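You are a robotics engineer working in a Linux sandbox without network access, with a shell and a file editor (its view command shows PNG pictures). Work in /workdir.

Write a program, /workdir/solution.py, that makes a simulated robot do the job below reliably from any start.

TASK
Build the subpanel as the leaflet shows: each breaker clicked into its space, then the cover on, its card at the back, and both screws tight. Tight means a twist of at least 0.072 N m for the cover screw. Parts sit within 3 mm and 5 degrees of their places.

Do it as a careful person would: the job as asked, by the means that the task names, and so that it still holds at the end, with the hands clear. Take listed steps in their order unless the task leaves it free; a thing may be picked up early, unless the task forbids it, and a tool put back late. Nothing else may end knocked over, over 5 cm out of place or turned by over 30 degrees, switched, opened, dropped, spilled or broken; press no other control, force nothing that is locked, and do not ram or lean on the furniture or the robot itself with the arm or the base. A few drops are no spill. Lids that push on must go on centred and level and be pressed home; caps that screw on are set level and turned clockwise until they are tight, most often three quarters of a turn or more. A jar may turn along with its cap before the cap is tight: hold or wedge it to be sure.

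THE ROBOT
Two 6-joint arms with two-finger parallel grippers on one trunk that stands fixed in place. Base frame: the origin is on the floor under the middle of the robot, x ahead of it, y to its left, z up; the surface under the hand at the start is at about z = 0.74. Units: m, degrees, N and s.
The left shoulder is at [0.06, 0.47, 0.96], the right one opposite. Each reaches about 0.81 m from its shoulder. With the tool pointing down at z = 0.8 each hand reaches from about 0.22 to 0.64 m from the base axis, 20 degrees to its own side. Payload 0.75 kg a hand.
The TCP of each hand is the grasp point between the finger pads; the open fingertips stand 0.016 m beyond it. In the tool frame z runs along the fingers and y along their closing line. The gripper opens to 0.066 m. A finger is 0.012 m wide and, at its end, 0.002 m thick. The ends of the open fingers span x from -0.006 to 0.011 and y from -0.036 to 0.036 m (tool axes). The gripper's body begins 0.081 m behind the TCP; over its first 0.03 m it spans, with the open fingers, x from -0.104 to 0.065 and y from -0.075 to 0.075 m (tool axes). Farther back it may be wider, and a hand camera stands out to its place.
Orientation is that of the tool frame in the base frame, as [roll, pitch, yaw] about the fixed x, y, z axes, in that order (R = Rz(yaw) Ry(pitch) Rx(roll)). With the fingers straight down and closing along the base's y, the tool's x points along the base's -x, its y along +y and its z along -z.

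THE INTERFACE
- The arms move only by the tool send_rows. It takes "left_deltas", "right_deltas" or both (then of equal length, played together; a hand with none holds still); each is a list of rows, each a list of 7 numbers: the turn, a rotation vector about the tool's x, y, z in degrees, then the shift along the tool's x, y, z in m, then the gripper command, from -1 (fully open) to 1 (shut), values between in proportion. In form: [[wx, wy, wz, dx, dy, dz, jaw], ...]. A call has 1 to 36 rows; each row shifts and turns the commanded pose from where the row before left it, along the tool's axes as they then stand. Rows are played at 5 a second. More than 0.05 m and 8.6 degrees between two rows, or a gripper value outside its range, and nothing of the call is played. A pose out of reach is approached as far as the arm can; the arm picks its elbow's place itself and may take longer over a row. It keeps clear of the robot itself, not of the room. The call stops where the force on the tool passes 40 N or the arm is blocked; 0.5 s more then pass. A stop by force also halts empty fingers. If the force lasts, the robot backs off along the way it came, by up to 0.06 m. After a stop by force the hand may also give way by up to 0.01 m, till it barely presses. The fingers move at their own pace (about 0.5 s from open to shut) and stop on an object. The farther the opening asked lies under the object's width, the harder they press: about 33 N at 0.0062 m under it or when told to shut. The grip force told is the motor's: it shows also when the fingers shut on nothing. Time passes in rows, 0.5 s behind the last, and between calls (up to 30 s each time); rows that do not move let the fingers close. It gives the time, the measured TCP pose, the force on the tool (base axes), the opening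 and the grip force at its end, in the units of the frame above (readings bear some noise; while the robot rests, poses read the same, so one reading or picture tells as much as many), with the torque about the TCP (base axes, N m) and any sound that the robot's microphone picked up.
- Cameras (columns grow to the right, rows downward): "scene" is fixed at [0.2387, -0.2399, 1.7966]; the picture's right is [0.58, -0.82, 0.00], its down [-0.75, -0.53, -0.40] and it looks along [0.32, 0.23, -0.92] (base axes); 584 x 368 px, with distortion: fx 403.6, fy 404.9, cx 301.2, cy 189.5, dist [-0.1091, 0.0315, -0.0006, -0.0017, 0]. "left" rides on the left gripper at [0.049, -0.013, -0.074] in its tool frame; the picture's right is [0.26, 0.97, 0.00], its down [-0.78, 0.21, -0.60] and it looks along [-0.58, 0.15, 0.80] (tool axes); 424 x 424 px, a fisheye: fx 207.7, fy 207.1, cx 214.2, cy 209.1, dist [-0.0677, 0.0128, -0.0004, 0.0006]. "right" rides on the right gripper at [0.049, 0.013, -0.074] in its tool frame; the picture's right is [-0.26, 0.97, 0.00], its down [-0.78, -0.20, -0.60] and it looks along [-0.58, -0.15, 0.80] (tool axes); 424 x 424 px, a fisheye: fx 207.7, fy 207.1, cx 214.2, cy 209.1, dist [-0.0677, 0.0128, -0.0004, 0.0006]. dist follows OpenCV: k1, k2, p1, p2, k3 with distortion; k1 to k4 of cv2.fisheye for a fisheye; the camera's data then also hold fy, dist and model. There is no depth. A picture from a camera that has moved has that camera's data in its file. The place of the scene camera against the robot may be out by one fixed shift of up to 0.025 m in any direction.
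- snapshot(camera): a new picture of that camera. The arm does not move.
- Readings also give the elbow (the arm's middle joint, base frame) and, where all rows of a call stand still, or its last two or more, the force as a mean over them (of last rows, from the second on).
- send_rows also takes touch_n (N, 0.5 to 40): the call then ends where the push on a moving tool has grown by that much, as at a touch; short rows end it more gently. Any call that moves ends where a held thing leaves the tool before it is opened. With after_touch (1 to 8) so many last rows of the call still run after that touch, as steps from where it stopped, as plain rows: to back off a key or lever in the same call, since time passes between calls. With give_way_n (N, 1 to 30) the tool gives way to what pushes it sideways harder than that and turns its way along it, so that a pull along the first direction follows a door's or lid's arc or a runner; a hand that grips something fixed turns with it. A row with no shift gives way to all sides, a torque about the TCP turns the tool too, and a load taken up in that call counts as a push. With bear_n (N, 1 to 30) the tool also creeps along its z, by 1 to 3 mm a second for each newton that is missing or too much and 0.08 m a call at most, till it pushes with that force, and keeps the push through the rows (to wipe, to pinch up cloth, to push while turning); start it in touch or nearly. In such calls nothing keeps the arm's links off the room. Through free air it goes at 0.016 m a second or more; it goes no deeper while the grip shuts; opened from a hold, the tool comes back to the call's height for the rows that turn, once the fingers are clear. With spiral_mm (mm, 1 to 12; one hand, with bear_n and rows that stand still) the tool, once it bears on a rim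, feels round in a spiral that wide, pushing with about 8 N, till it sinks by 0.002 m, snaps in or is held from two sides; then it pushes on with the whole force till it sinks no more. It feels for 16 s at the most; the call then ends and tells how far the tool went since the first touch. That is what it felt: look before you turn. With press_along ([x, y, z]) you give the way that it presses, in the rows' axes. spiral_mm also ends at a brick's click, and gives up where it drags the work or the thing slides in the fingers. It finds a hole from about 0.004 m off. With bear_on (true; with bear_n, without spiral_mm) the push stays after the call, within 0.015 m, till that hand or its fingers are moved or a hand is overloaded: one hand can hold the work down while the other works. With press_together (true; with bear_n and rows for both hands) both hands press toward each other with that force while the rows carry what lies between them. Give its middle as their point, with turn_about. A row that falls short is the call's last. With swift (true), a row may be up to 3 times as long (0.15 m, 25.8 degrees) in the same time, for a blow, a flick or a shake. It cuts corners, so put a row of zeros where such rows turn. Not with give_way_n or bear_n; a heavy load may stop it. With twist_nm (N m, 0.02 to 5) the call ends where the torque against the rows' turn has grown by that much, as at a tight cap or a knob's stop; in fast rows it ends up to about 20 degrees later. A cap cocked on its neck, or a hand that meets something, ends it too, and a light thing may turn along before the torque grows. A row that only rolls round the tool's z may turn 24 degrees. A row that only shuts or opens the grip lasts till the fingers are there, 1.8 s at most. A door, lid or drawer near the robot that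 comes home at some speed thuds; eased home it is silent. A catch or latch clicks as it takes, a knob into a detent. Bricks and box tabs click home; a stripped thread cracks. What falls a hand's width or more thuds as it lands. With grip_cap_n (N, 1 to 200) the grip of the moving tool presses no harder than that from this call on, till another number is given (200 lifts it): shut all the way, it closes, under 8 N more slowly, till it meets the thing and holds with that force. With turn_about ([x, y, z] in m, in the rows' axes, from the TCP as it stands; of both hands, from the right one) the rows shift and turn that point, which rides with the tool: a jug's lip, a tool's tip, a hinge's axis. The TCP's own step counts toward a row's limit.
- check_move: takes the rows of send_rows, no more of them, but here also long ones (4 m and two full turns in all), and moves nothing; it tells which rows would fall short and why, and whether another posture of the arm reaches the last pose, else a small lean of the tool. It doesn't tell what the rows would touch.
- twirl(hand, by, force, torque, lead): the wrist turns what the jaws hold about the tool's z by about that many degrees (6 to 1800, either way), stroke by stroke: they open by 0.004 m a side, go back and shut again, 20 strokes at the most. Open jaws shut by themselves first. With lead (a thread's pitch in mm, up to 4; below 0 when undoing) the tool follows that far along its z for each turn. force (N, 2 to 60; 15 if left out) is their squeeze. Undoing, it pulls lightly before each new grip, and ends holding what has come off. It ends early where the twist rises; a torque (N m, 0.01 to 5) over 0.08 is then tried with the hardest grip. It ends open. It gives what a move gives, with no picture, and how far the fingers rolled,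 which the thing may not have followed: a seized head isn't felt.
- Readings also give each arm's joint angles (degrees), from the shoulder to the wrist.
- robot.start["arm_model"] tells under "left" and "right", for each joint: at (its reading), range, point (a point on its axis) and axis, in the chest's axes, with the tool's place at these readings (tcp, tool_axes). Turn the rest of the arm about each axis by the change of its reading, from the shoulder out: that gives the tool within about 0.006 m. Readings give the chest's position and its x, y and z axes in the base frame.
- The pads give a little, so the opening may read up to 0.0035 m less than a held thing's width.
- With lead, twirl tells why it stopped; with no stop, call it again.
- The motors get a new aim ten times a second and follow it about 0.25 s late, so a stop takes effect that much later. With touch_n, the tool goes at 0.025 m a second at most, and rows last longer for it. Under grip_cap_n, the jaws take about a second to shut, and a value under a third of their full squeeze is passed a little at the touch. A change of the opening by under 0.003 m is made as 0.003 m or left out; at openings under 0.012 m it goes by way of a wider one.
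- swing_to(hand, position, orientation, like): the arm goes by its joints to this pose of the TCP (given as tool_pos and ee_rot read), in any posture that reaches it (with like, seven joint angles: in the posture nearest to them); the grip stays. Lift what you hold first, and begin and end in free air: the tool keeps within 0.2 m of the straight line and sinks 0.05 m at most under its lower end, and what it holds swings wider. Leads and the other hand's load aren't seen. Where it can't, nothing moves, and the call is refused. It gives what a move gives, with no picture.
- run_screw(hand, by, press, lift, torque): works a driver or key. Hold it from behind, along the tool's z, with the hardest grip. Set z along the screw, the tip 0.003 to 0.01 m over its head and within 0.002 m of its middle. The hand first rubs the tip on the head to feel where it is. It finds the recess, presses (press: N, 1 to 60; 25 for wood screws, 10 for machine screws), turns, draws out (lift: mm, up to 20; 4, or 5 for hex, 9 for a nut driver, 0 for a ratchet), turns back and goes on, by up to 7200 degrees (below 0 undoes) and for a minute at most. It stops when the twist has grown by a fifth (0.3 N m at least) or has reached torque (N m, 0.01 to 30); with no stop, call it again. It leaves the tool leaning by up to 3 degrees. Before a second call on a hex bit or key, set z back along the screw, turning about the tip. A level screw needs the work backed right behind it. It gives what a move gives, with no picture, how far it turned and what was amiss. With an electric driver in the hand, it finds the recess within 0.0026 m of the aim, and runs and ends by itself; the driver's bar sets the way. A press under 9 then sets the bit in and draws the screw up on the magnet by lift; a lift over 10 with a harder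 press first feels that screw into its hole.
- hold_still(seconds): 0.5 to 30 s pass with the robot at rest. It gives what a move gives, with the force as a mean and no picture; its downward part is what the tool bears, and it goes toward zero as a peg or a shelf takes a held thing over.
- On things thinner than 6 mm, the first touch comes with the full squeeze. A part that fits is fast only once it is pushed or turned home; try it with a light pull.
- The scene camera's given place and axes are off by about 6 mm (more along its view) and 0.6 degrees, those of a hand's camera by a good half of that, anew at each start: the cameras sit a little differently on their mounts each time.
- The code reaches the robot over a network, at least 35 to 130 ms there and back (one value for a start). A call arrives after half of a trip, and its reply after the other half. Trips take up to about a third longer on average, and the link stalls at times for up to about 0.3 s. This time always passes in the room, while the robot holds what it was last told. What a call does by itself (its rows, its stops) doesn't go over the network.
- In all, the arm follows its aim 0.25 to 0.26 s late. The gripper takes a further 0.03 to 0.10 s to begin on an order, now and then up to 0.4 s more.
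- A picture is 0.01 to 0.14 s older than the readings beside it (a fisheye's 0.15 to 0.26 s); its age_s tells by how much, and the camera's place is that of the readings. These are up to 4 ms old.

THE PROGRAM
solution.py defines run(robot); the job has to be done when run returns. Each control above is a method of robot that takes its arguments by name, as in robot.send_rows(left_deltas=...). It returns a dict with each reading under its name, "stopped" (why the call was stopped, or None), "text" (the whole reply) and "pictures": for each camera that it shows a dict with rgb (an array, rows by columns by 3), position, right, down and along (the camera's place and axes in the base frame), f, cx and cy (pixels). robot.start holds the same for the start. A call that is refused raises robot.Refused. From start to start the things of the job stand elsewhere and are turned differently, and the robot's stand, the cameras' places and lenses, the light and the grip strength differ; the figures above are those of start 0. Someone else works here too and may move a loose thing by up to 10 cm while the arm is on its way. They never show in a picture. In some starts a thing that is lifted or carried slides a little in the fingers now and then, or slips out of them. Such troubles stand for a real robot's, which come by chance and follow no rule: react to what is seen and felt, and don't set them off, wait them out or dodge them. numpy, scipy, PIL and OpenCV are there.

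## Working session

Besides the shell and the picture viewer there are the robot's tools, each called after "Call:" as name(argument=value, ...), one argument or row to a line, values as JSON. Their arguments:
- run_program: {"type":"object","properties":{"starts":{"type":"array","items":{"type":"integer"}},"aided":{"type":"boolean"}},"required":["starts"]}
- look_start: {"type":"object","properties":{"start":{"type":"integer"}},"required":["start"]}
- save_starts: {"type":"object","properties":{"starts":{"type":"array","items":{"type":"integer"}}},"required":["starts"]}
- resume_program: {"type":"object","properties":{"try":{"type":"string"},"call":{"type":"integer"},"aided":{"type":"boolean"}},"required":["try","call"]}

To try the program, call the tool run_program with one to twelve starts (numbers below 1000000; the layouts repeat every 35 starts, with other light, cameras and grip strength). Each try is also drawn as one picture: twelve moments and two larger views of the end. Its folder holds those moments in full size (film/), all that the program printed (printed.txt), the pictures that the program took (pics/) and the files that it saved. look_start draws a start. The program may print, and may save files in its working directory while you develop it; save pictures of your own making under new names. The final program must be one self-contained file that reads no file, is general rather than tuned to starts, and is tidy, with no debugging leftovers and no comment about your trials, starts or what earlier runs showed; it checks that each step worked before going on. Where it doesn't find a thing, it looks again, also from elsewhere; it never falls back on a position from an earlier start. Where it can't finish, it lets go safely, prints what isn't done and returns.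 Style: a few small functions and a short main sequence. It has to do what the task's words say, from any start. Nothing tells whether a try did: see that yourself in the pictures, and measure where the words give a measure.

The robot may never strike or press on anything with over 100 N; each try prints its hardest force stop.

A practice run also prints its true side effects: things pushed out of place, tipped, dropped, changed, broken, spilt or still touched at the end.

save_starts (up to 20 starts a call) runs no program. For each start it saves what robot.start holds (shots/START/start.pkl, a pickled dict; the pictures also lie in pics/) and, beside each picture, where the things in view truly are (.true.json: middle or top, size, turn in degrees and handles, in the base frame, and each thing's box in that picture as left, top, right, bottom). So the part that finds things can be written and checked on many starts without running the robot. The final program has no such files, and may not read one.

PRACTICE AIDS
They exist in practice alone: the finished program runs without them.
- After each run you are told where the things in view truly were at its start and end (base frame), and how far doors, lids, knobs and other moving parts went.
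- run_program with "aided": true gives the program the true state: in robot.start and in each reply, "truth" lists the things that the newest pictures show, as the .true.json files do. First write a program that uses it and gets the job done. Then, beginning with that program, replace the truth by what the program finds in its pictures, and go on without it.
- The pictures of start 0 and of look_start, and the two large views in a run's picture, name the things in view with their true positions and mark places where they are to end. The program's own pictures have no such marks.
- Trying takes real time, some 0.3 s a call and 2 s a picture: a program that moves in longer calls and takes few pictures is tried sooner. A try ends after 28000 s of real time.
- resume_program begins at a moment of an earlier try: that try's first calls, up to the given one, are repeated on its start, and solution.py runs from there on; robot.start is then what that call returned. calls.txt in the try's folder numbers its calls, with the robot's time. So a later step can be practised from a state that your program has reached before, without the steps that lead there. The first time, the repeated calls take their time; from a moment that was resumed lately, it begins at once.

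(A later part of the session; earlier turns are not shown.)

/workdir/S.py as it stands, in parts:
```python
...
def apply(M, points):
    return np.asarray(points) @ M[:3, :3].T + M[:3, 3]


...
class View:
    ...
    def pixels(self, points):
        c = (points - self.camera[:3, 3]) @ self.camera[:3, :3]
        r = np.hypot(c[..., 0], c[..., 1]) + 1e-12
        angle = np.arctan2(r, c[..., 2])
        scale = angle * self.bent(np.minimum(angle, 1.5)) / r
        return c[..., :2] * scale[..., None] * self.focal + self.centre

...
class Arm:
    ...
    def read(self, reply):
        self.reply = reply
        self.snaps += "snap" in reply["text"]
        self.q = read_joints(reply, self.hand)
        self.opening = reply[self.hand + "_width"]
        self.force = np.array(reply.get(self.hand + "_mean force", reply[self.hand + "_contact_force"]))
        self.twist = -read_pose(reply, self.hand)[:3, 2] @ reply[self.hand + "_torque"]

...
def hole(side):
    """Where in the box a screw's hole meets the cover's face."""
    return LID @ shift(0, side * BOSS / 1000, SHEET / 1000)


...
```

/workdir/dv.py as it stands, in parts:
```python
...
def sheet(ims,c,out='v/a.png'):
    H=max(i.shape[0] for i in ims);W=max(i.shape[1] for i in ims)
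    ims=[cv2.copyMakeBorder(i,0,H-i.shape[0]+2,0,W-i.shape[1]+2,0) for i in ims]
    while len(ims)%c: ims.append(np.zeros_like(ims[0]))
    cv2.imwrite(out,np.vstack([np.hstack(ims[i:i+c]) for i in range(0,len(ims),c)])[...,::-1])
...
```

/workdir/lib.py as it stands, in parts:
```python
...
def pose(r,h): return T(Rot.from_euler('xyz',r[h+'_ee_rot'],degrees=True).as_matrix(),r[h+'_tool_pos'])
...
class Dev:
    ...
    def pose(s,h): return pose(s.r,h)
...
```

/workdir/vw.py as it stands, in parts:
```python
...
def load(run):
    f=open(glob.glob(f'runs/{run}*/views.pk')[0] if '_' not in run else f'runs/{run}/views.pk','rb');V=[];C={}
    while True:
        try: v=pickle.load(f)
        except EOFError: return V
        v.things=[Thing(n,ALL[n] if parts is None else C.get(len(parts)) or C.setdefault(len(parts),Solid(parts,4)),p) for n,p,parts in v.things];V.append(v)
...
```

```bash
cd /workdir; ls m_*.py; ls runs | sed 's/_start.*//' | uniq -c | tail -12; grep -h CHECKPOINT runs/053_start14[2-5]/log.txt | tr '\n' ' '
```

```text
m_drop.py
m_full.py
m_res.py
m_tap.py
      1 042
      1 043
      1 044
      1 045
     12 046
      1 047
     12 048
     12 049
     12 050
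     12 051
     12 052
     12 053
[204 423s] CHECKPOINT 0 [231 462s] CHECKPOINT 1 [266 512s] CHECKPOINT 2 [328 636s] CHECKPOINT 3 [530 1028s] CHECKPOINT 4 [617 1185s] CHECKPOINT 5 [674 1296s] CHECKPOINT 6 [837 1649s] CHECKPOINT 7 [969 1989s] CHECKPOINT in-1 [1105 2324s] CHECKPOINT in1 [1264 2667s] CHECKPOINT down [1437 3064s] CHECKPOINT down [1548 3328s] CHECKPOINT 8 [1553 3342s] CHECKPOINT 9 [282 604s] CHECKPOINT 0 [311 648s] CHECKPOINT 1 [344 708s] CHECKPOINT 2 [738 1520s] CHECKPOINT 3 [779 1601s] CHECKPOINT 4 [855 1742s] CHECKPOINT 5 [900 1832s] CHECKPOINT 6 [958 1941s] CHECKPOINT 7 [1068 2239s] CHECKPOINT in-1 [1587 3516s] CHECKPOINT in1 [1740 3862s] CHECKPOINT down [1855 4093s] CHECKPOINT down [1957 4298s] CHECKPOINT down [2083 4604s] CHECKPOINT 8 [2088 4622s] CHECKPOINT 9 [225 440s] CHECKPOINT 0 [270 519s] CHECKPOINT 1 [305 578s] CHECKPOINT 2 [350 665s] CHECKPOINT 3 [397 740s] CHECKPOINT 4 [555 1053s] CHECKPOINT 5 [604 1138s] CHECKPOINT 6 [662 1252s] CHECKPOINT 7 [802 1609s] CHECKPOINT in-1 [1038 2207s] CHECKPOINT in1 [1206 2598s] CHECKPOINT down [1424 3079s] CHECKPOINT 8 [1430 3098s] CHECKPOINT 9 [231 462s] CHECKPOINT 0 [332 592s] CHECKPOINT 1 [380 667s] CHECKPOINT 2 [456 798s] CHECKPOINT 3 [507 883s] CHECKPOINT 4 [569 996s] CHECKPOINT 5 [621 1095s] CHECKPOINT 6 [749 1309s] CHECKPOINT 7 [885 1652s] CHECKPOINT in-1 [1024 1984s] CHECKPOINT in1 [1233 2430s] CHECKPOINT down [1534 3118s] CHECKPOINT 8 [1539 3134s] CHECKPOINT 9 
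```

```bash
cd /workdir && grep -h "twirl\|!!" runs/053_start141/log.txt | tail -60 | cut -c1-170
```

```text
[256 482s]    !! send_rows  heard: snap
[290 527s]    !! send_rows  heard: snap
[321 583s]    !! send_rows  heard: snap
[367 671s]    !! send_rows  heard: snap
[411 746s]    !! send_rows  heard: snap
[476 868s]    !! send_rows  heard: snap
[522 946s]    !! send_rows  heard: snap
[723 1335s] twirl [1.9 0.3 4.1] 0.0 None [ 2.  -0.7  4.1] -0.01 
[736 1351s] twirl [2.3 1.7 4.3] 0.0 None [ 3.5 -0.3  4. ] 0.05 
[737 1353s]    !! send_rows  right hand out of reach, approached as far as the arm can: row 1 (row 1: the arm can't take that pose from this posture; short by 0.0 m and 3
[752 1372s] twirl [2.1 3.3 3.3] 0.0 None [ 2.9 -0.9  3.3] 0.05 
[753 1373s]    !! send_rows  right hand out of reach, approached as far as the arm can: row 1 (row 1: the arm can't take that pose from this posture; short by 0.0 m and 3
[764 1387s]    !! send_rows stopped in row 3 (right hand): the force on the tool passed its limit at 44 N (the readings are from after the stop); the commanded pose is no
[768 1392s] twirl [1.6 0.1 2.5] 0.0 None [ 3.1 -1.3  2.5] -0.01 
[919 1708s] twirl [-0.7 -0.2 -0.7] 0.0 None [-1.7 -0.9 -1.4] -0.01 
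[928 1719s] twirl [0.4 0.1 0.8] 0.0 None [ 0.3 -1.6  0.6] 0.08 
[938 1732s] twirl [0.3 0.6 1.3] 0.0 None [ 1.4 -1.1  1.3] 0.02 
[948 1745s]    !! send_rows stopped in row 3 (right hand): the torque grew by the amount asked; the commanded pose is now the measured one
[948 1745s] twirl [-0.  -0.6 -0.9] 0.0075 9 [-0.5 -1.2 -1.4] 0.01  the torque grew by the amount
[960 1770s] twirl [0.3 0.6 0.3] 0.0078 300 [ 0.6 -4.2 -0.2] 0.01 
[975 1802s] twirl [0.3 0.2 1.4] 0.0078 299 [0.1 0.9 0.8] 0.01 
[988 1834s] twirl [-0.4  0.4 -0.5] 0.0078 300 [-0.2  0.5 -1.3] 0.01 
[1107 2101s] twirl [ 0.5 -0.1  1.5] 0.0075 299 [-0.1 -0.4  1.7] 0.07 
[1120 2130s] twirl [-0.2  0.5 -1.1] 0.0078 299 [ 0.2  0.3 -2. ] 0.01 
[1134 2160s] twirl [-0.9 -0.4  0.9] 0.0078 299 [-1.8 -2.   0.8] 0.03 
[1150 2192s] twirl [0.5 0.4 1.5] 0.0075 299 [0.1 0.6 0.3] 0.04 
[1161 2219s] twirl [-0.4 -0.6  1.6] 0.0075 299 [ 0.3 -0.2  0.9] 0.04 
[1173 2248s] twirl [ 0.3  0.2 -0.8] 0.0078 300 [ 0.3  0.4 -2. ] -0.01 
[1187 2279s] twirl [-0.2  0.6  0.3] 0.0075 299 [ 0.2 -0.1 -0.3] 0.02 
[1201 2309s]    !! send_rows stopped in row 24 (right hand): the held thing left the tool; the commanded pose is now the measured one
[1201 2309s] twirl [-1.4 -0.9 -0.2] 0.0 195 [-4.9 -0.7  0.4] -0.01 : the held thing left the tool
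[1217 2333s]    !! send_rows stopped in row 3 (right hand): the torque grew by the amount asked; the commanded pose is now the measured one
[1217 2333s] twirl [-0.6 -0.1 -0.6] 0.0075 7 [-0.7 -0.4 -0.7] -0.09  the torque grew by the amount
[1238 2367s] twirl [-0.5 -0.5  1. ] 0.0075 300 [-0.1 -0.7  0.2] 0.0 
[1250 2397s] twirl [ 0.8 -0.2 -0.2] 0.0078 300 [ 0.5  0.9 -0.8] 0.01 
[1260 2424s] twirl [-0.4 -0.5  1.2] 0.0075 300 [-0.1 -0.8  0.3] 0.03 
[1271 2444s] twirl [0.7 0.3 1. ] 0.0 None [0.9 1.5 3.3] 0.03 
[1280 2456s] twirl [ 0.1 -0.1  1.6] 0.0 None [0.2 0.7 1.9] 0.02 
[1289 2475s] twirl [ 0.1 -0.5  0.1] 0.0075 300 [ 0.1  0.6 -0.4] -0.01 
[1299 2502s]    !! send_rows stopped in row 25 (right hand): the torque grew by the amount asked; the commanded pose is now the measured one
[1299 2502s] twirl [ 0.1  0.1 -0. ] 0.0075 194 [-1.1  0.2 -0.9] 0.04 : the torque grew by the amoun
[1311 2521s]    !! send_rows stopped in row 2 (right hand): the held thing left the tool; the commanded pose is now the measured one
[1311 2521s] twirl [0.4 0.  0.7] 0.0 None [0.1 1.5 1.9] -0.01  the held thing left the tool;
[1324 2545s]    !! send_rows stopped in row 25 (right hand): the torque grew by the amount asked; the commanded pose is now the measured one
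[1324 2545s] twirl [ 0.  -0.9 -0.4] 0.0075 197 [-0.2  0.5 -0.7] -0.0 : the torque grew by the amoun
```

```bash
cd /workdir && awk -F'[][ ]' '$2>=660 && $2<=992' runs/053_start141/log.txt | cut -c1-220
```

```text
[666 1208s] inspect screw 0.8165 [ 0.2 -0.1  0.   0.  -0.  -1.3] v127
[666 1208s] inspect screw 0.8165 [ 0.2 -0.1  0.   0.  -0.  -1.3] v128
[666 1208s] inspect screw 0.8165 [ 0.2 -0.1  0.   0.  -0.  -1.3] v129
[677 1225s] pinched screw 0.0078  v130
[678 1227s] taken screw 0.0078 [  0.   -1.6 -17.6   0.3   0.4  -0.6]
[678 1227s] facing (-0.002, np.float64(17.26813988603802), 110) [  7.2073  21.8083 117.7591  46.7219  65.9846  39.4121]
[680 1234s] confirm box 0.5566 [-0.7 -0.2 -0.1 -0.2 -0.1 -0.1] v131
[682 1236s] confirm box 0.5503 [-0.1 -0.2 -0.2  0.   0.   0.1] v132
[687 1246s] aimed [ 0.3  0.1  0.  -0.   0.1 -0.1] 7.6 -0.08
[703 1303s]   feel -0.9,-1.8,5.0/1.6 -1.5,-1.2,3.6/1.2 -1.1,-1.4,2.9/3.0 -0.9,-1.6,2.9/2.7 -1.5,-1.3,2.8/2.8 -1.0,-1.4,2.7/3.3 -0.8,-1.6,2.6/5.5 -0.3,0.3,0.1/0.9 -0.1,-0.4,-0.2/2.9 -0.2,-0.0,-0.5/1.7 -0.1,0.3,-1.4/0.6 -0
[707 1308s] entered screw   v133
[711 1321s] confirm box 0.6116 [-0.4 -0.5  0.3 -0.1 -0.3 -0.2] v134
[713 1323s] confirm box 0.4838 [-0.1  1.4 -0.4  0.1 -0.   0.1] v135
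[723 1335s] twirl [1.9 0.3 4.1] 0.0 None [ 2.  -0.7  4.1] -0.01 
[727 1340s] confirm box 0.4939 [ 0.7 -0.2 -0.2  0.1  0.  -0.4] v136
[736 1351s] twirl [2.3 1.7 4.3] 0.0 None [ 3.5 -0.3  4. ] 0.05 
[737 1353s]    !! send_rows  right hand out of reach, approached as far as the arm can: row 1 (row 1: the arm can't take that pose from this posture; short by 0.0 m and 3.0 degree
[742 1359s] confirm box 0.4634 [ 0.   0.1 -0.1  0.   0.1 -0.1] v137
[752 1372s] twirl [2.1 3.3 3.3] 0.0 None [ 2.9 -0.9  3.3] 0.05 
[753 1373s]    !! send_rows  right hand out of reach, approached as far as the arm can: row 1 (row 1: the arm can't take that pose from this posture; short by 0.0 m and 3.0 degree
[758 1379s] confirm box 0.4864 [-0.1 -0.1  0.2  0.  -0.   0. ] v138
[764 1387s]    !! send_rows stopped in row 3 (right hand): the force on the tool passed its limit at 44 N (the readings are from after the stop); the commanded pose is now the measured one
[768 1392s] twirl [1.6 0.1 2.5] 0.0 None [ 3.1 -1.3  2.5] -0.01 
[773 1399s] run down screw 0  v139
[773 1399s] SETBACK the screw is not in its hole
[864 1582s] inspect screw 0.7189 [ -24.3    9.     0.     0.    -0.  -161. ] v140
[864 1582s] inspect screw 0.7189 [ -24.3    9.     0.     0.    -0.  -161. ] v141
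[864 1582s] inspect screw 0.7189 [ -24.3    9.     0.     0.    -0.  -161. ] v142
[873 1603s] inspect screw 0.0073 [  8.9  -1.7  -0.    0.    0.  -37.2] v143
[873 1603s] inspect screw 0.0073 [  8.9  -1.7  -0.    0.    0.  -37.2] v144
[873 1603s] inspect screw 0.0073 [  8.9  -1.7  -0.    0.    0.  -37.2] v145
[882 1626s] inspect screw 0.0273 [2.7 0.9 0.  0.  0.  6. ] v146
[882 1626s] inspect screw 0.0273 [2.7 0.9 0.  0.  0.  6. ] v147
[882 1626s] inspect screw 0.0273 [2.7 0.9 0.  0.  0.  6. ] v148
[891 1646s] inspect screw 0.0207 [2.8 0.6 0.  0.  0.  7.4] v149
[891 1646s] inspect screw 0.0207 [2.8 0.6 0.  0.  0.  7.4] v150
[891 1646s] inspect screw 0.0207 [2.8 0.6 0.  0.  0.  7.4] v151
[900 1663s] on cover screw 0.2903  v152
[900 1663s] on cover screw 0.2903  v153
[900 1663s] on cover screw 0.2903  v154
[909 1684s] on cover screw 0.2986  v155
[909 1684s] on cover screw 0.2986  v156
[909 1684s] on cover screw 0.2986  v157
[909 1684s] surveyed ('box', array([ 0.331, -0.169,  0.788])) ('leaflet', array([ 0.846, -0.112,  0.873])) ('driver', array([ 0.319, -0.558,  0.755])) ('stand', array([0.042, 0.   , 0.78 ])) ('holder', array([ 0.598, -0.
[912 1699s] confirm box 0.6042 [-1.2 -0.8  0.   0.1 -0.   0. ] v158
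[914 1701s] confirm box 0.4721 [-0.2 -0.2 -0.  -0.1  0.   0. ] v159
[919 1708s] twirl [-0.7 -0.2 -0.7] 0.0 None [-1.7 -0.9 -1.4] -0.01 
[923 1712s] confirm box 0.5406 [-0.5  1.5 -0.6  0.3  0.   0. ] v160
[928 1719s] twirl [0.4 0.1 0.8] 0.0 None [ 0.3 -1.6  0.6] 0.08 
[932 1724s] confirm box 0.5088 [ 0.3 -0.4  0.   0.  -0.  -0. ] v161
[938 1732s] twirl [0.3 0.6 1.3] 0.0 None [ 1.4 -1.1  1.3] 0.02 
[942 1737s] confirm box 0.4741 [ 0.1 -0.9  0.5 -0.2 -0.  -0. ] v162
[948 1745s]    !! send_rows stopped in row 3 (right hand): the torque grew by the amount asked; the commanded pose is now the measured one
[948 1745s] twirl [-0.  -0.6 -0.9] 0.0075 9 [-0.5 -1.2 -1.4] 0.01  the torque grew by the amount
[952 1750s] confirm box 0.5931 [-1.1  1.4  0.5  0.2  0.   0.4] v163
[960 1770s] twirl [0.3 0.6 0.3] 0.0078 300 [ 0.6 -4.2 -0.2] 0.01 
[965 1783s] confirm box 0.5621 [ 1.4 -2.8 -0.6 -0.  -0.   0.4] v164
[975 1802s] twirl [0.3 0.2 1.4] 0.0078 299 [0.1 0.9 0.8] 0.01 
[980 1815s] confirm box 0.583 [-0.1  0.4 -0.4  0.1  0.  -0. ] v165
[988 1834s] twirl [-0.4  0.4 -0.5] 0.0078 300 [-0.2  0.5 -1.3] 0.01 
```

```bash
cd /workdir && rm -f v/a.png && cat vw.py | head -30 && export OMP_NUM_THREADS=1 && python3 vw.py 053_start141 4 0 1.1 134 135 136 138 159 160 162 164
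```

```text
"""vw.py RUN cols half scale sel...   (sel: view numbers, a-b ranges or words; half 0 = whole picture)"""
from dv import *
import sys,glob
ALL={**SOLIDS,'screw':SCREW,'holder':HOLDER,'stand':STAND}
def load(run):
    f=open(glob.glob(f'runs/{run}*/views.pk')[0] if '_' not in run else f'runs/{run}/views.pk','rb');V=[];C={}
    while True:
        try: v=pickle.load(f)
        except EOFError: return V
        v.things=[Thing(n,ALL[n] if parts is None else C.get(len(parts)) or C.setdefault(len(parts),Solid(parts,4)),p) for n,p,parts in v.things];V.append(v)
def chosen(V,sel):
    ok=lambda i,v,k:(int(k.split('-')[0])<=i<=int(k.split('-')[-1])) if k[0].isdigit() else k in v.tag
    return [v for i,v in enumerate(V) if not sel or any(ok(i,v,k) for k in sel)]
def show(v,half,sc):
    th=v.things
    if half: im=overlay(v,th[:1],half,sc,.7,th[1:],th[0].middle if th[0].solid.radius<.12 else apply(v.tool,[.003,0,.04]))
    else:
        im=cv2.resize((255*(v.rgb/255.)**.8).astype(np.uint8),None,fx=sc,fy=sc)
        for u in v.pixels(outline(th[0],v,th[1:])[0]): cv2.circle(im,tuple(np.round((u+.5)*sc-.5).astype(int).tolist()),0,(0,255,0),-1)
    cv2.putText(im,v.tag,(3,14),0,.45,(255,255,0));return im
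if __name__=='__main__':
    sheet([show(v,int(sys.argv[3]),eval(sys.argv[4])) for v in chosen(load(sys.argv[1]),sys.argv[5:])],int(sys.argv[2]))
```

View /workdir/v/a.png

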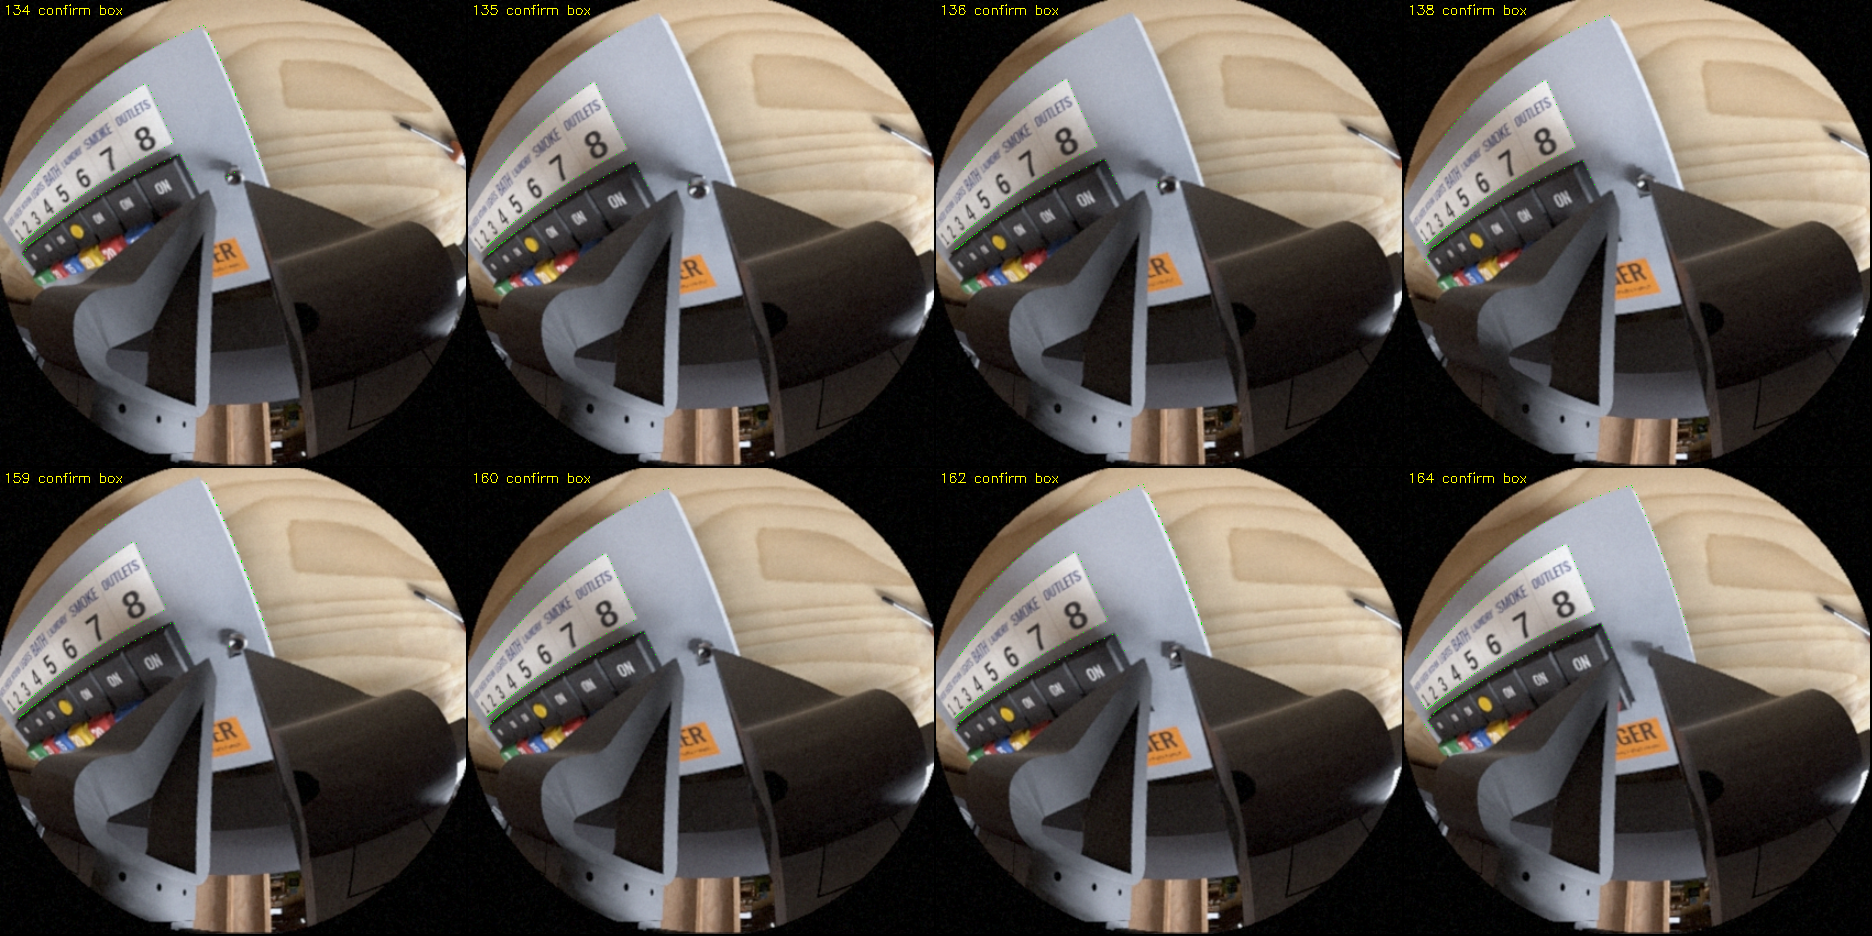

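```bash
cd /workdir && rm -f v/a.png && cat > t_head.py <<'E'
from vw import *
V=load(sys.argv[1]);out=[]
for i in map(int,sys.argv[3:]):
    v=V[i];box=[t for t in v.things if t.name=='box'][0];H=box.pose@hole(int(sys.argv[2]))
    c=v.pixels(H[:3,3]+0.004*Z);sc=7;h=30
    x0,y0=int(c[0])-h,int(c[1])-h
    im=cv2.resize((255*(v.rgb[y0:y0+2*h,x0:x0+2*h]/255.)**.7).astype(np.uint8),None,fx=sc,fy=sc,interpolation=cv2.INTER_CUBIC)
    for z,r,col in((0,.0032,(0,255,0)),(.0065,.0045,(255,0,0))):
        for a in range(0,360,10):
            u=v.pixels(apply(H,rot(Z,a)[:,0]*r+z*Z));cv2.circle(im,tuple(np.round((u-[x0,y0]+.5)*sc).astype(int).tolist()),1,col,-1)
    cv2.putText(im,v.tag,(3,14),0,.45,(255,255,0));out.append(im)
sheet(out,4)
E
export OMP_NUM_THREADS=1; python3 t_head.py 053_start141 -1 134 135 136 137 138 139 158 159 160 161 162 163; grep -n "^SCREW\|^HEAD\|def hole" -A3 src/*.py | head -30
```

```text
src/d_shapes.py:90:SCREW = Solid([rod("metal", 2, (0, 18.5)), rod("metal", 4.3, (18.5, 22))], 1)
src/d_shapes.py:91:SCREW_FILL = np.array([point for point in itertools.product(np.arange(-3.5, 4), np.arange(-3.5, 4), np.arange(1, 22, 2))
src/d_shapes.py-92-                       if np.hypot(*point[:2]) < (4.3 if point[2] > 18.5 else 2)]) / 1000
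src/d_shapes.py-93-HOLDER = Solid([block("pine", 19, 40, (0, 19))] + [rod("dark", 2, (15, 19.1), y=20 * s) for s in (1, -1)])
src/d_shapes.py-94-DRIVER = Solid([rod("metal", 2.9, (-102, -5)), rod("orange", (10, 12.8, 12.2), (-5, 0, 19.5)),
--
src/d_shapes.py:104:def hole(side):
src/d_shapes.py-105-    """Where in the box a screw's hole meets the cover's face."""
src/d_shapes.py-106-    return LID @ shift(0, side * BOSS / 1000, SHEET / 1000)
src/d_shapes.py-107-
--
src/g_plan.py:10:HEAD = 0.0202 * Z
src/g_plan.py-11-SPOTS = grid(0.26, 0.62, -0.58, 0.49, 0.02).reshape(-1, 3)
src/g_plan.py-12-
src/g_plan.py-13-Grip = collections.namedtuple("Grip", "frame width opening")
```

View /workdir/v/a.png

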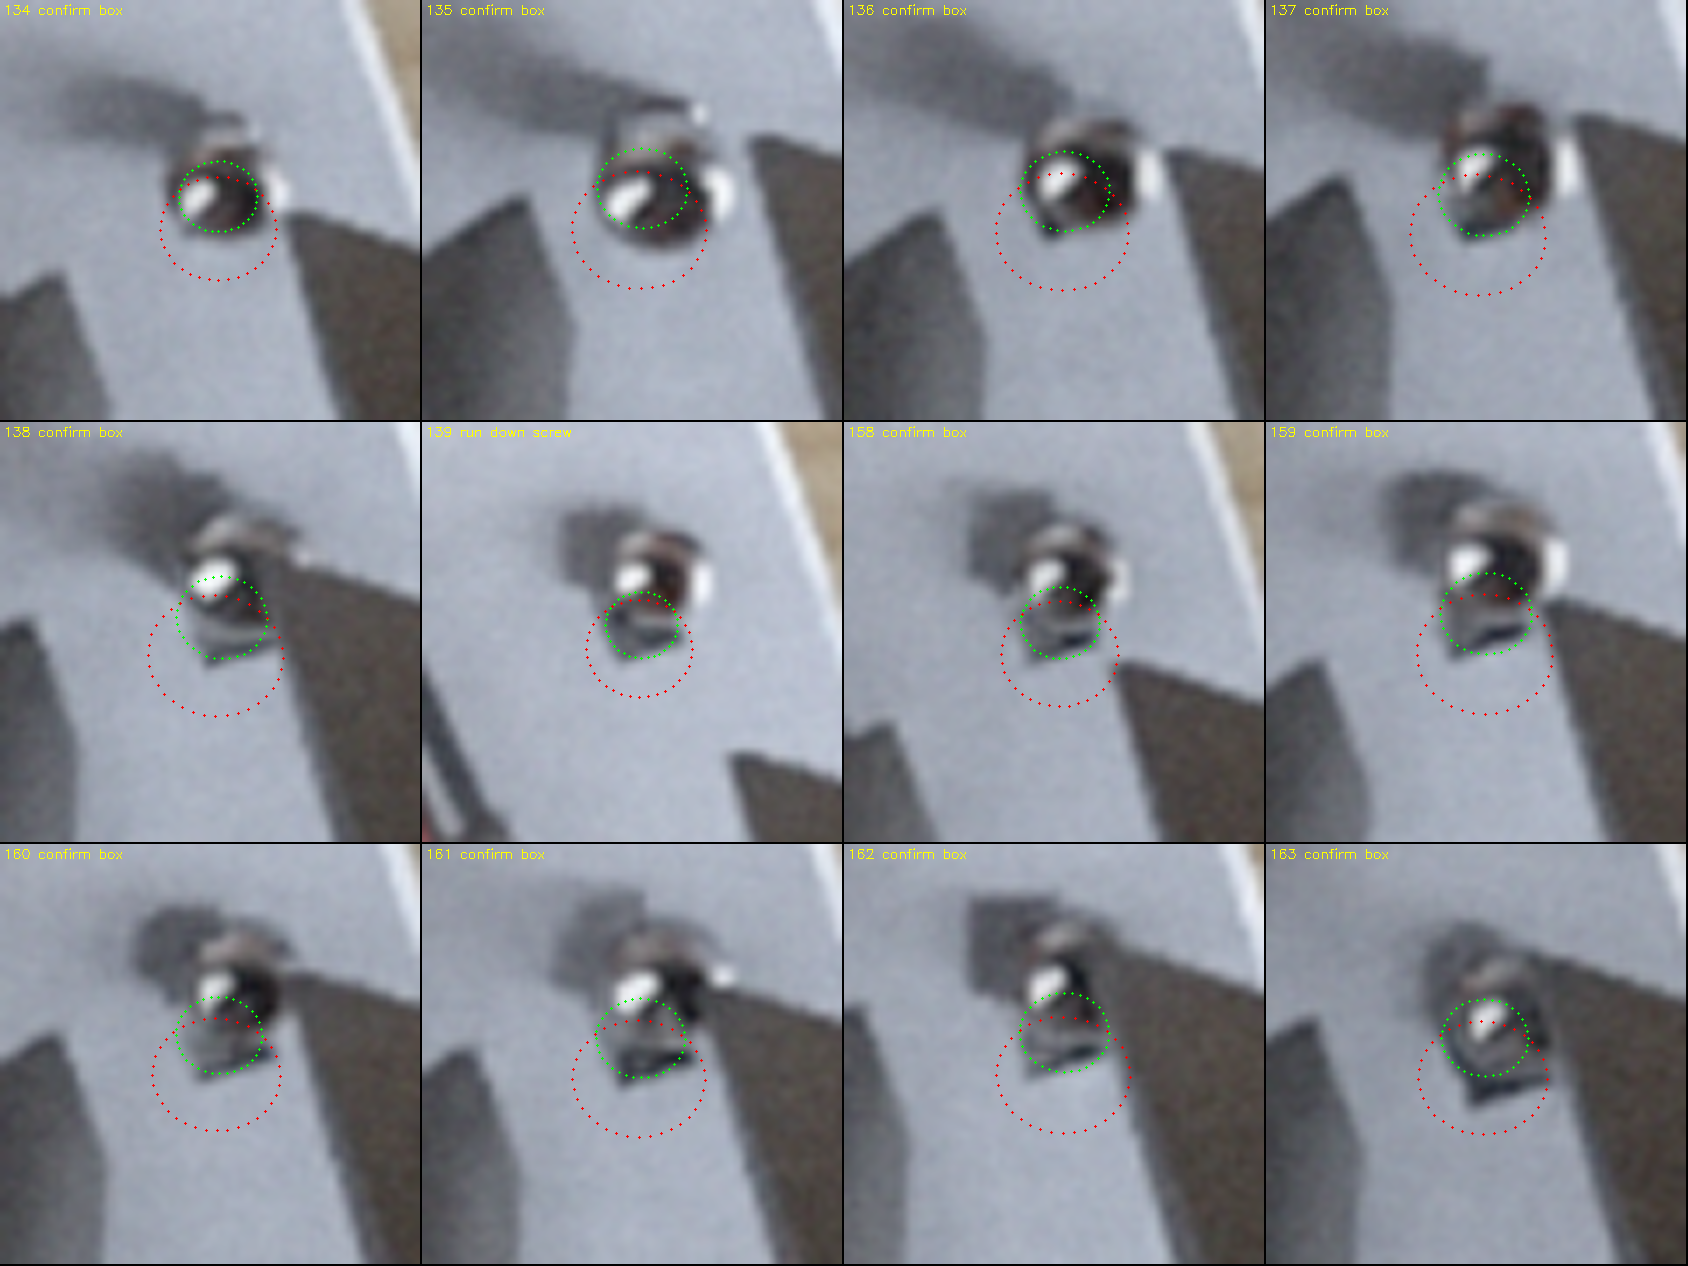

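```bash
cd /workdir && for s in 140 142 143 144 145 146 147 148 149 150 151; do echo "== $s"; grep -h "twirl\|entered\|run down" runs/053_start$s/log.txt | awk '{ if ($3=="entered") printf "\nE%s(%s) ", $1, $NF; else if ($3=="run") printf "|RD "; else { match($0,/\] 0\.[0-9]+ [A-Za-z0-9-]+/); s=substr($0,RSTART+2,RLENGTH-2); split(s,a," "); printf "%s ", (a[2]=="None"? "x" : a[2]) } }'; echo; done
```

```text
== 140

E[972(v137) 299 299 300 |RD 
E[1115(v156) 300 300 299 |RD 300 299 299 x x 299 x 50 255 |RD 299 300 300 299 176 120 |RD 
== 142

E[927(v142) 299 299 300 |RD 
E[1059(v161) 300 299 300 |RD 300 299 300 300 115 168 |RD 300 299 299 47 45 299 |RD 
== 143

E[1024(v147) 299 299 299 |RD 
E[1549(v203) 299 299 300 |RD 299 300 299 299 5 233 |RD 299 300 299 283 265 58 |RD 
== 144

E[757(v118) 299 299 299 |RD 
E[987(v146) 299 299 299 |RD 299 299 299 299 299 299 120 |RD 300 300 300 299 123 29 |RD 
== 145

E[842(v152) 300 300 299 |RD 
E[980(v171) 300 299 300 |RD 299 299 299 300 280 21 22 |RD 299 300 x 299 252 300 300 261 |RD 
== 146

E[1582(v182) 299 300 300 |RD 
E[1703(v201) 299 299 299 |RD 299 300 299 300 133 138 |RD 299 299 299 299 127 212 |RD 
== 147

E[631(v111) 300 300 300 |RD 
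E[908(v144) 299 300 299 |RD 299 299 299 299 20 91 |RD 300 300 300 300 112 50 |RD 
== 148

E[1301(v158) x 299 299 299 |RD 
E[2002(v236) 299 300 300 |RD 300 300 299 299 x 79 22 |RD 299 299 299 299 177 126 |RD 
== 149

E[1109(v169) 299 299 299 |RD 
E[1243(v188) 299 300 300 |RD 299 299 300 300 299 67 299 63 |RD 288 299 299 51 49 31 64 |RD 
== 150

E[980(v165) 300 299 299 |RD 
E[1080(v177) 299 300 299 |RD 300 299 299 300 246 27 |RD 300 300 300 299 206 300 300 |RD 
== 151

E[1228(v182) 299 299 300 |RD x x x x |RD 
E[2206(v288) 299 299 300 |RD 300 300 300   
```

```bash
cd /workdir && awk -F'[][ ]' '$2>=1220 && $2<=1460' runs/053_start151/log.txt | grep -v "inspect" | cut -c1-200 | head -50; awk -F'[][ ]' '$2>=1300 && $2<=1345' runs/053_start148/log.txt | cut -c1-200
```

```text
[1224 2423s]   feel -1.7,-1.9,4.6/1.1 -2.4,-0.3,3.1/0.5 -2.0,-0.2,2.7/1.6 -1.7,0.7,2.1/1.3 -1.6,0.4,1.2/1.3 -1.2,1.3,0.3/1.5 -2.0,1.0,-1.1/0.6 -0.9,1.4,-0.9/1.4 -1.0,1.5,-0.8/1.6 -1.1,2.3,-1.4/1.4 -0.
[1228 2430s] entered screw   v182
[1232 2442s] confirm box 0.5432 [-0.8 -0.2  0.3  0.1  0.  -0.2] v183
[1234 2445s] confirm box 0.4052 [ 0.4 -0.  -0.3  0.  -0.   0. ] v184
[1241 2465s] twirl [ 0.2 -0.   1.6] 0.0075 299 [-0.7  1.9  0.7] 0.04 
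[1246 2478s] confirm box 0.4378 [-0.2 -0.  -0.2  0.  -0.   0.1] v185
[1251 2492s] twirl [-0.2 -0.2  0.4] 0.0078 299 [-0.7  1.3 -0.1] 0.05 
[1256 2504s] confirm box 0.4476 [-0.  -0.  -0.   0.1  0.  -0. ] v186
[1265 2524s] twirl [ 0.1 -0.4 -1.2] 0.0078 300 [-0.5  1.4 -1.8] -0.03 
[1271 2539s] run down screw 897.9663  v187
[1271 2539s] CHECKPOINT in-1
[1289 2583s] pinched screw 0.0078  v191
[1290 2585s] taken screw 0.0078 [  1.6   1.3 -16.1   0.4  -0.3   0.1]
[1325 2663s] pinched screw 0.0075  v198
[1326 2665s] taken screw 0.0075 [  1.1  -0.1 -16.1   0.1  -0.4  -0.2]
[1326 2665s] facing (-0.002, np.float64(25.861994977357213), 150) [39.2032 44.4473 73.8163 44.5968 79.5726 56.4603]
[1328 2672s] confirm box 0.8965 [-0.  -0.1 -0.7 -0.2 -0.  -0.2] v199
[1330 2674s] confirm box 0.9108 [-0.  -0.3 -0.   0.  -0.   0. ] v200
[1336 2687s] aimed [ 0.4 -0.2  0.   0.  -0.2  0. ] 8.3 0.18
[1356 2760s]   feel -1.1,-3.2,6.9/1.1 -0.7,-3.3,5.7/0.9 -0.9,-2.5,3.9/0.8 -0.7,-2.5,3.1/1.1 -0.7,-2.8,3.0/1.9 -0.5,-3.1,3.0/2.5 -0.1,-3.0,3.0/3.0 -2.2,-3.7,2.8/3.5 -1.8,-3.8,2.8/4.2 -1.3,-4.0,3.1/3.3 
[1392 2842s] pinched screw 0.0075  v207
[1393 2844s] taken screw 0.0075 [  3.    1.4 -14.5   0.2  -0.8  -0.2]
[1427 2922s] pinched screw 0.0075  v214
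[1428 2924s]    !! send_rows stopped in row 3 (right hand): the held thing left the tool; the commanded pose is now the measured one
[1428 2924s] taken screw 0.0 [ 2.1 -0.  -7.5  0.4 -0.7  0.1]
[1428 2924s] SETBACK the screw is not in the fingers
[1301 2524s] entered screw   v158
[1305 2537s] confirm box 0.5617 [-0.9  0.4 -0.5  0.1 -0.2 -0.1] v159
[1307 2539s] confirm box 0.4298 [-0.3  0.4  0.1  0.1  0.   0. ] v160
[1316 2551s] twirl [0.8 1.4 3.3] 0.0 None [ 2.  -2.2  3.5] 0.03 
[1320 2556s] confirm box 0.45 [ 0.1 -0.5  0.2 -0.  -0.  -0. ] v161
[1326 2570s] twirl [-0.2  0.2  0. ] 0.008 299 [ 1.1 -1.4 -0.7] 0.01 
[1331 2583s] confirm box 0.4442 [-0.3  0.5 -0.   0.  -0.  -0. ] v162
[1335 2597s] twirl [0.7 0.3 0.2] 0.0078 299 [ 1.5 -0.9 -0.6] 0.03 
[1340 2610s] confirm box 0.4313 [ 0.3 -0.1 -0.   0.   0.  -0. ] v163
```

```bash
cd /workdir && awk -F'[][ ]' '$2>=1428 && $2<=1700' runs/053_start151/log.txt | grep -v "inspect" | cut -c1-160 | head -30; grep -n "40 N\|passed its limit\|SETBACK" runs/053_start147/log.txt | cut -c1-160; rm -f v/a.png; export OMP_NUM_THREADS=1; python3 - <<'E'
import subprocess
src=open('t_head.py').read()
src=src.replace("V=load(sys.argv[1]);out=[]\nfor i in map(int,sys.argv[3:]):\n    v=V[i];","out=[]\nfor spec in sys.argv[1:]:\n    run,side,i=spec.split(':');v=load('053_start'+run)[int(i)];v.tag=run+' '+v.tag;").replace("int(sys.argv[2])","int(side)").replace("sc=7","sc=5").replace("sheet(out,4)","sheet(out,6)")
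open('t_head2.py','w').write(src)
E
python3 t_head2.py 148:-1:160 148:-1:161 140:-1:139 142:-1:144 143:-1:149 144:-1:120 145:-1:154 146:-1:184 147:-1:113 149:-1:171 150:-1:167 151:-1:184 140:1:158 142:1:163 144:1:148 145:1:173 146:1:203 147:1:146
```

```text
[1428 2924s]    !! send_rows stopped in row 3 (right hand): the held thing left the tool; the commanded pose is now the measured one
[1428 2924s] taken screw 0.0 [ 2.1 -0.  -7.5  0.4 -0.7  0.1]
[1428 2924s] SETBACK the screw is not in the fingers
[1520 3116s] surveyed ('box', array([ 0.322, -0.177,  0.789])) ('leaflet', array([ 0.819, -0.155,  0.877])) ('driver', array([ 0.283, -0.579,  0.751])) ('stand'
[1537 3153s] pinched screw 0.0075  v221
[1538 3155s] taken screw 0.0075 [  0.4  -0.  -16.    0.    0.1   0.2]
[1541 3163s]    !! send_rows stopped in row 6 (right hand): the held thing left the tool; the commanded pose is now the measured one
[1541 3163s] blocked [-0.0573  1.6512 -0.6629  0.0557  0.2772  0.3014] [-6.61 -1.89  2.86]
[1542 3165s] SETBACK something is in the right hand's way
[1635 3357s] surveyed ('box', array([ 0.323, -0.177,  0.789])) ('leaflet', array([ 0.818, -0.158,  0.878])) ('driver', array([ 0.283, -0.579,  0.75 ])) ('stand'
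[1651 3389s] pinched screw 0.0078  v228
[1652 3391s] taken screw 0.0078 [  1.5  -0.5 -13.7   0.2  -0.8   0.4]
[1685 3469s] pinched screw 0.0069  v235
[1686 3471s] taken screw 0.0069 [ -0.4   0.  -16.4   0.   -0.    0.1]
[1686 3471s] facing (-0.002, np.float64(36.28434276200413), 155) [39.7527 46.9844 68.7995 42.514  84.1537 55.2517]
[1689 3480s] confirm box 0.8897 [-0.  -0.2 -1.4  0.   0.1 -0. ] v236
[1691 3482s] confirm box 0.9091 [ 1.5 -0.1  0.1  0.   0.   0.1] v237
218:[564 1076s]    !! send_rows stopped in row 22 (left hand): the force on the tool passed its limit at 40 N (the readings are from after the stop); the comman
256:[734 1489s] SETBACK the screw is not in the fingers
299:[1019 2116s]    !! send_rows stopped in row 5 (right hand): the force on the tool passed its limit at 40 N (the readings are from after the stop); the comma
302:[1027 2127s]    !! send_rows stopped in row 3 (right hand): the force on the tool passed its limit at 40 N (the readings are from after the stop); the comma
316:[1110 2293s]    !! send_rows stopped in row 16 (right hand): the force on the tool passed its limit at 40 N (the readings are from after the stop); the comm
```

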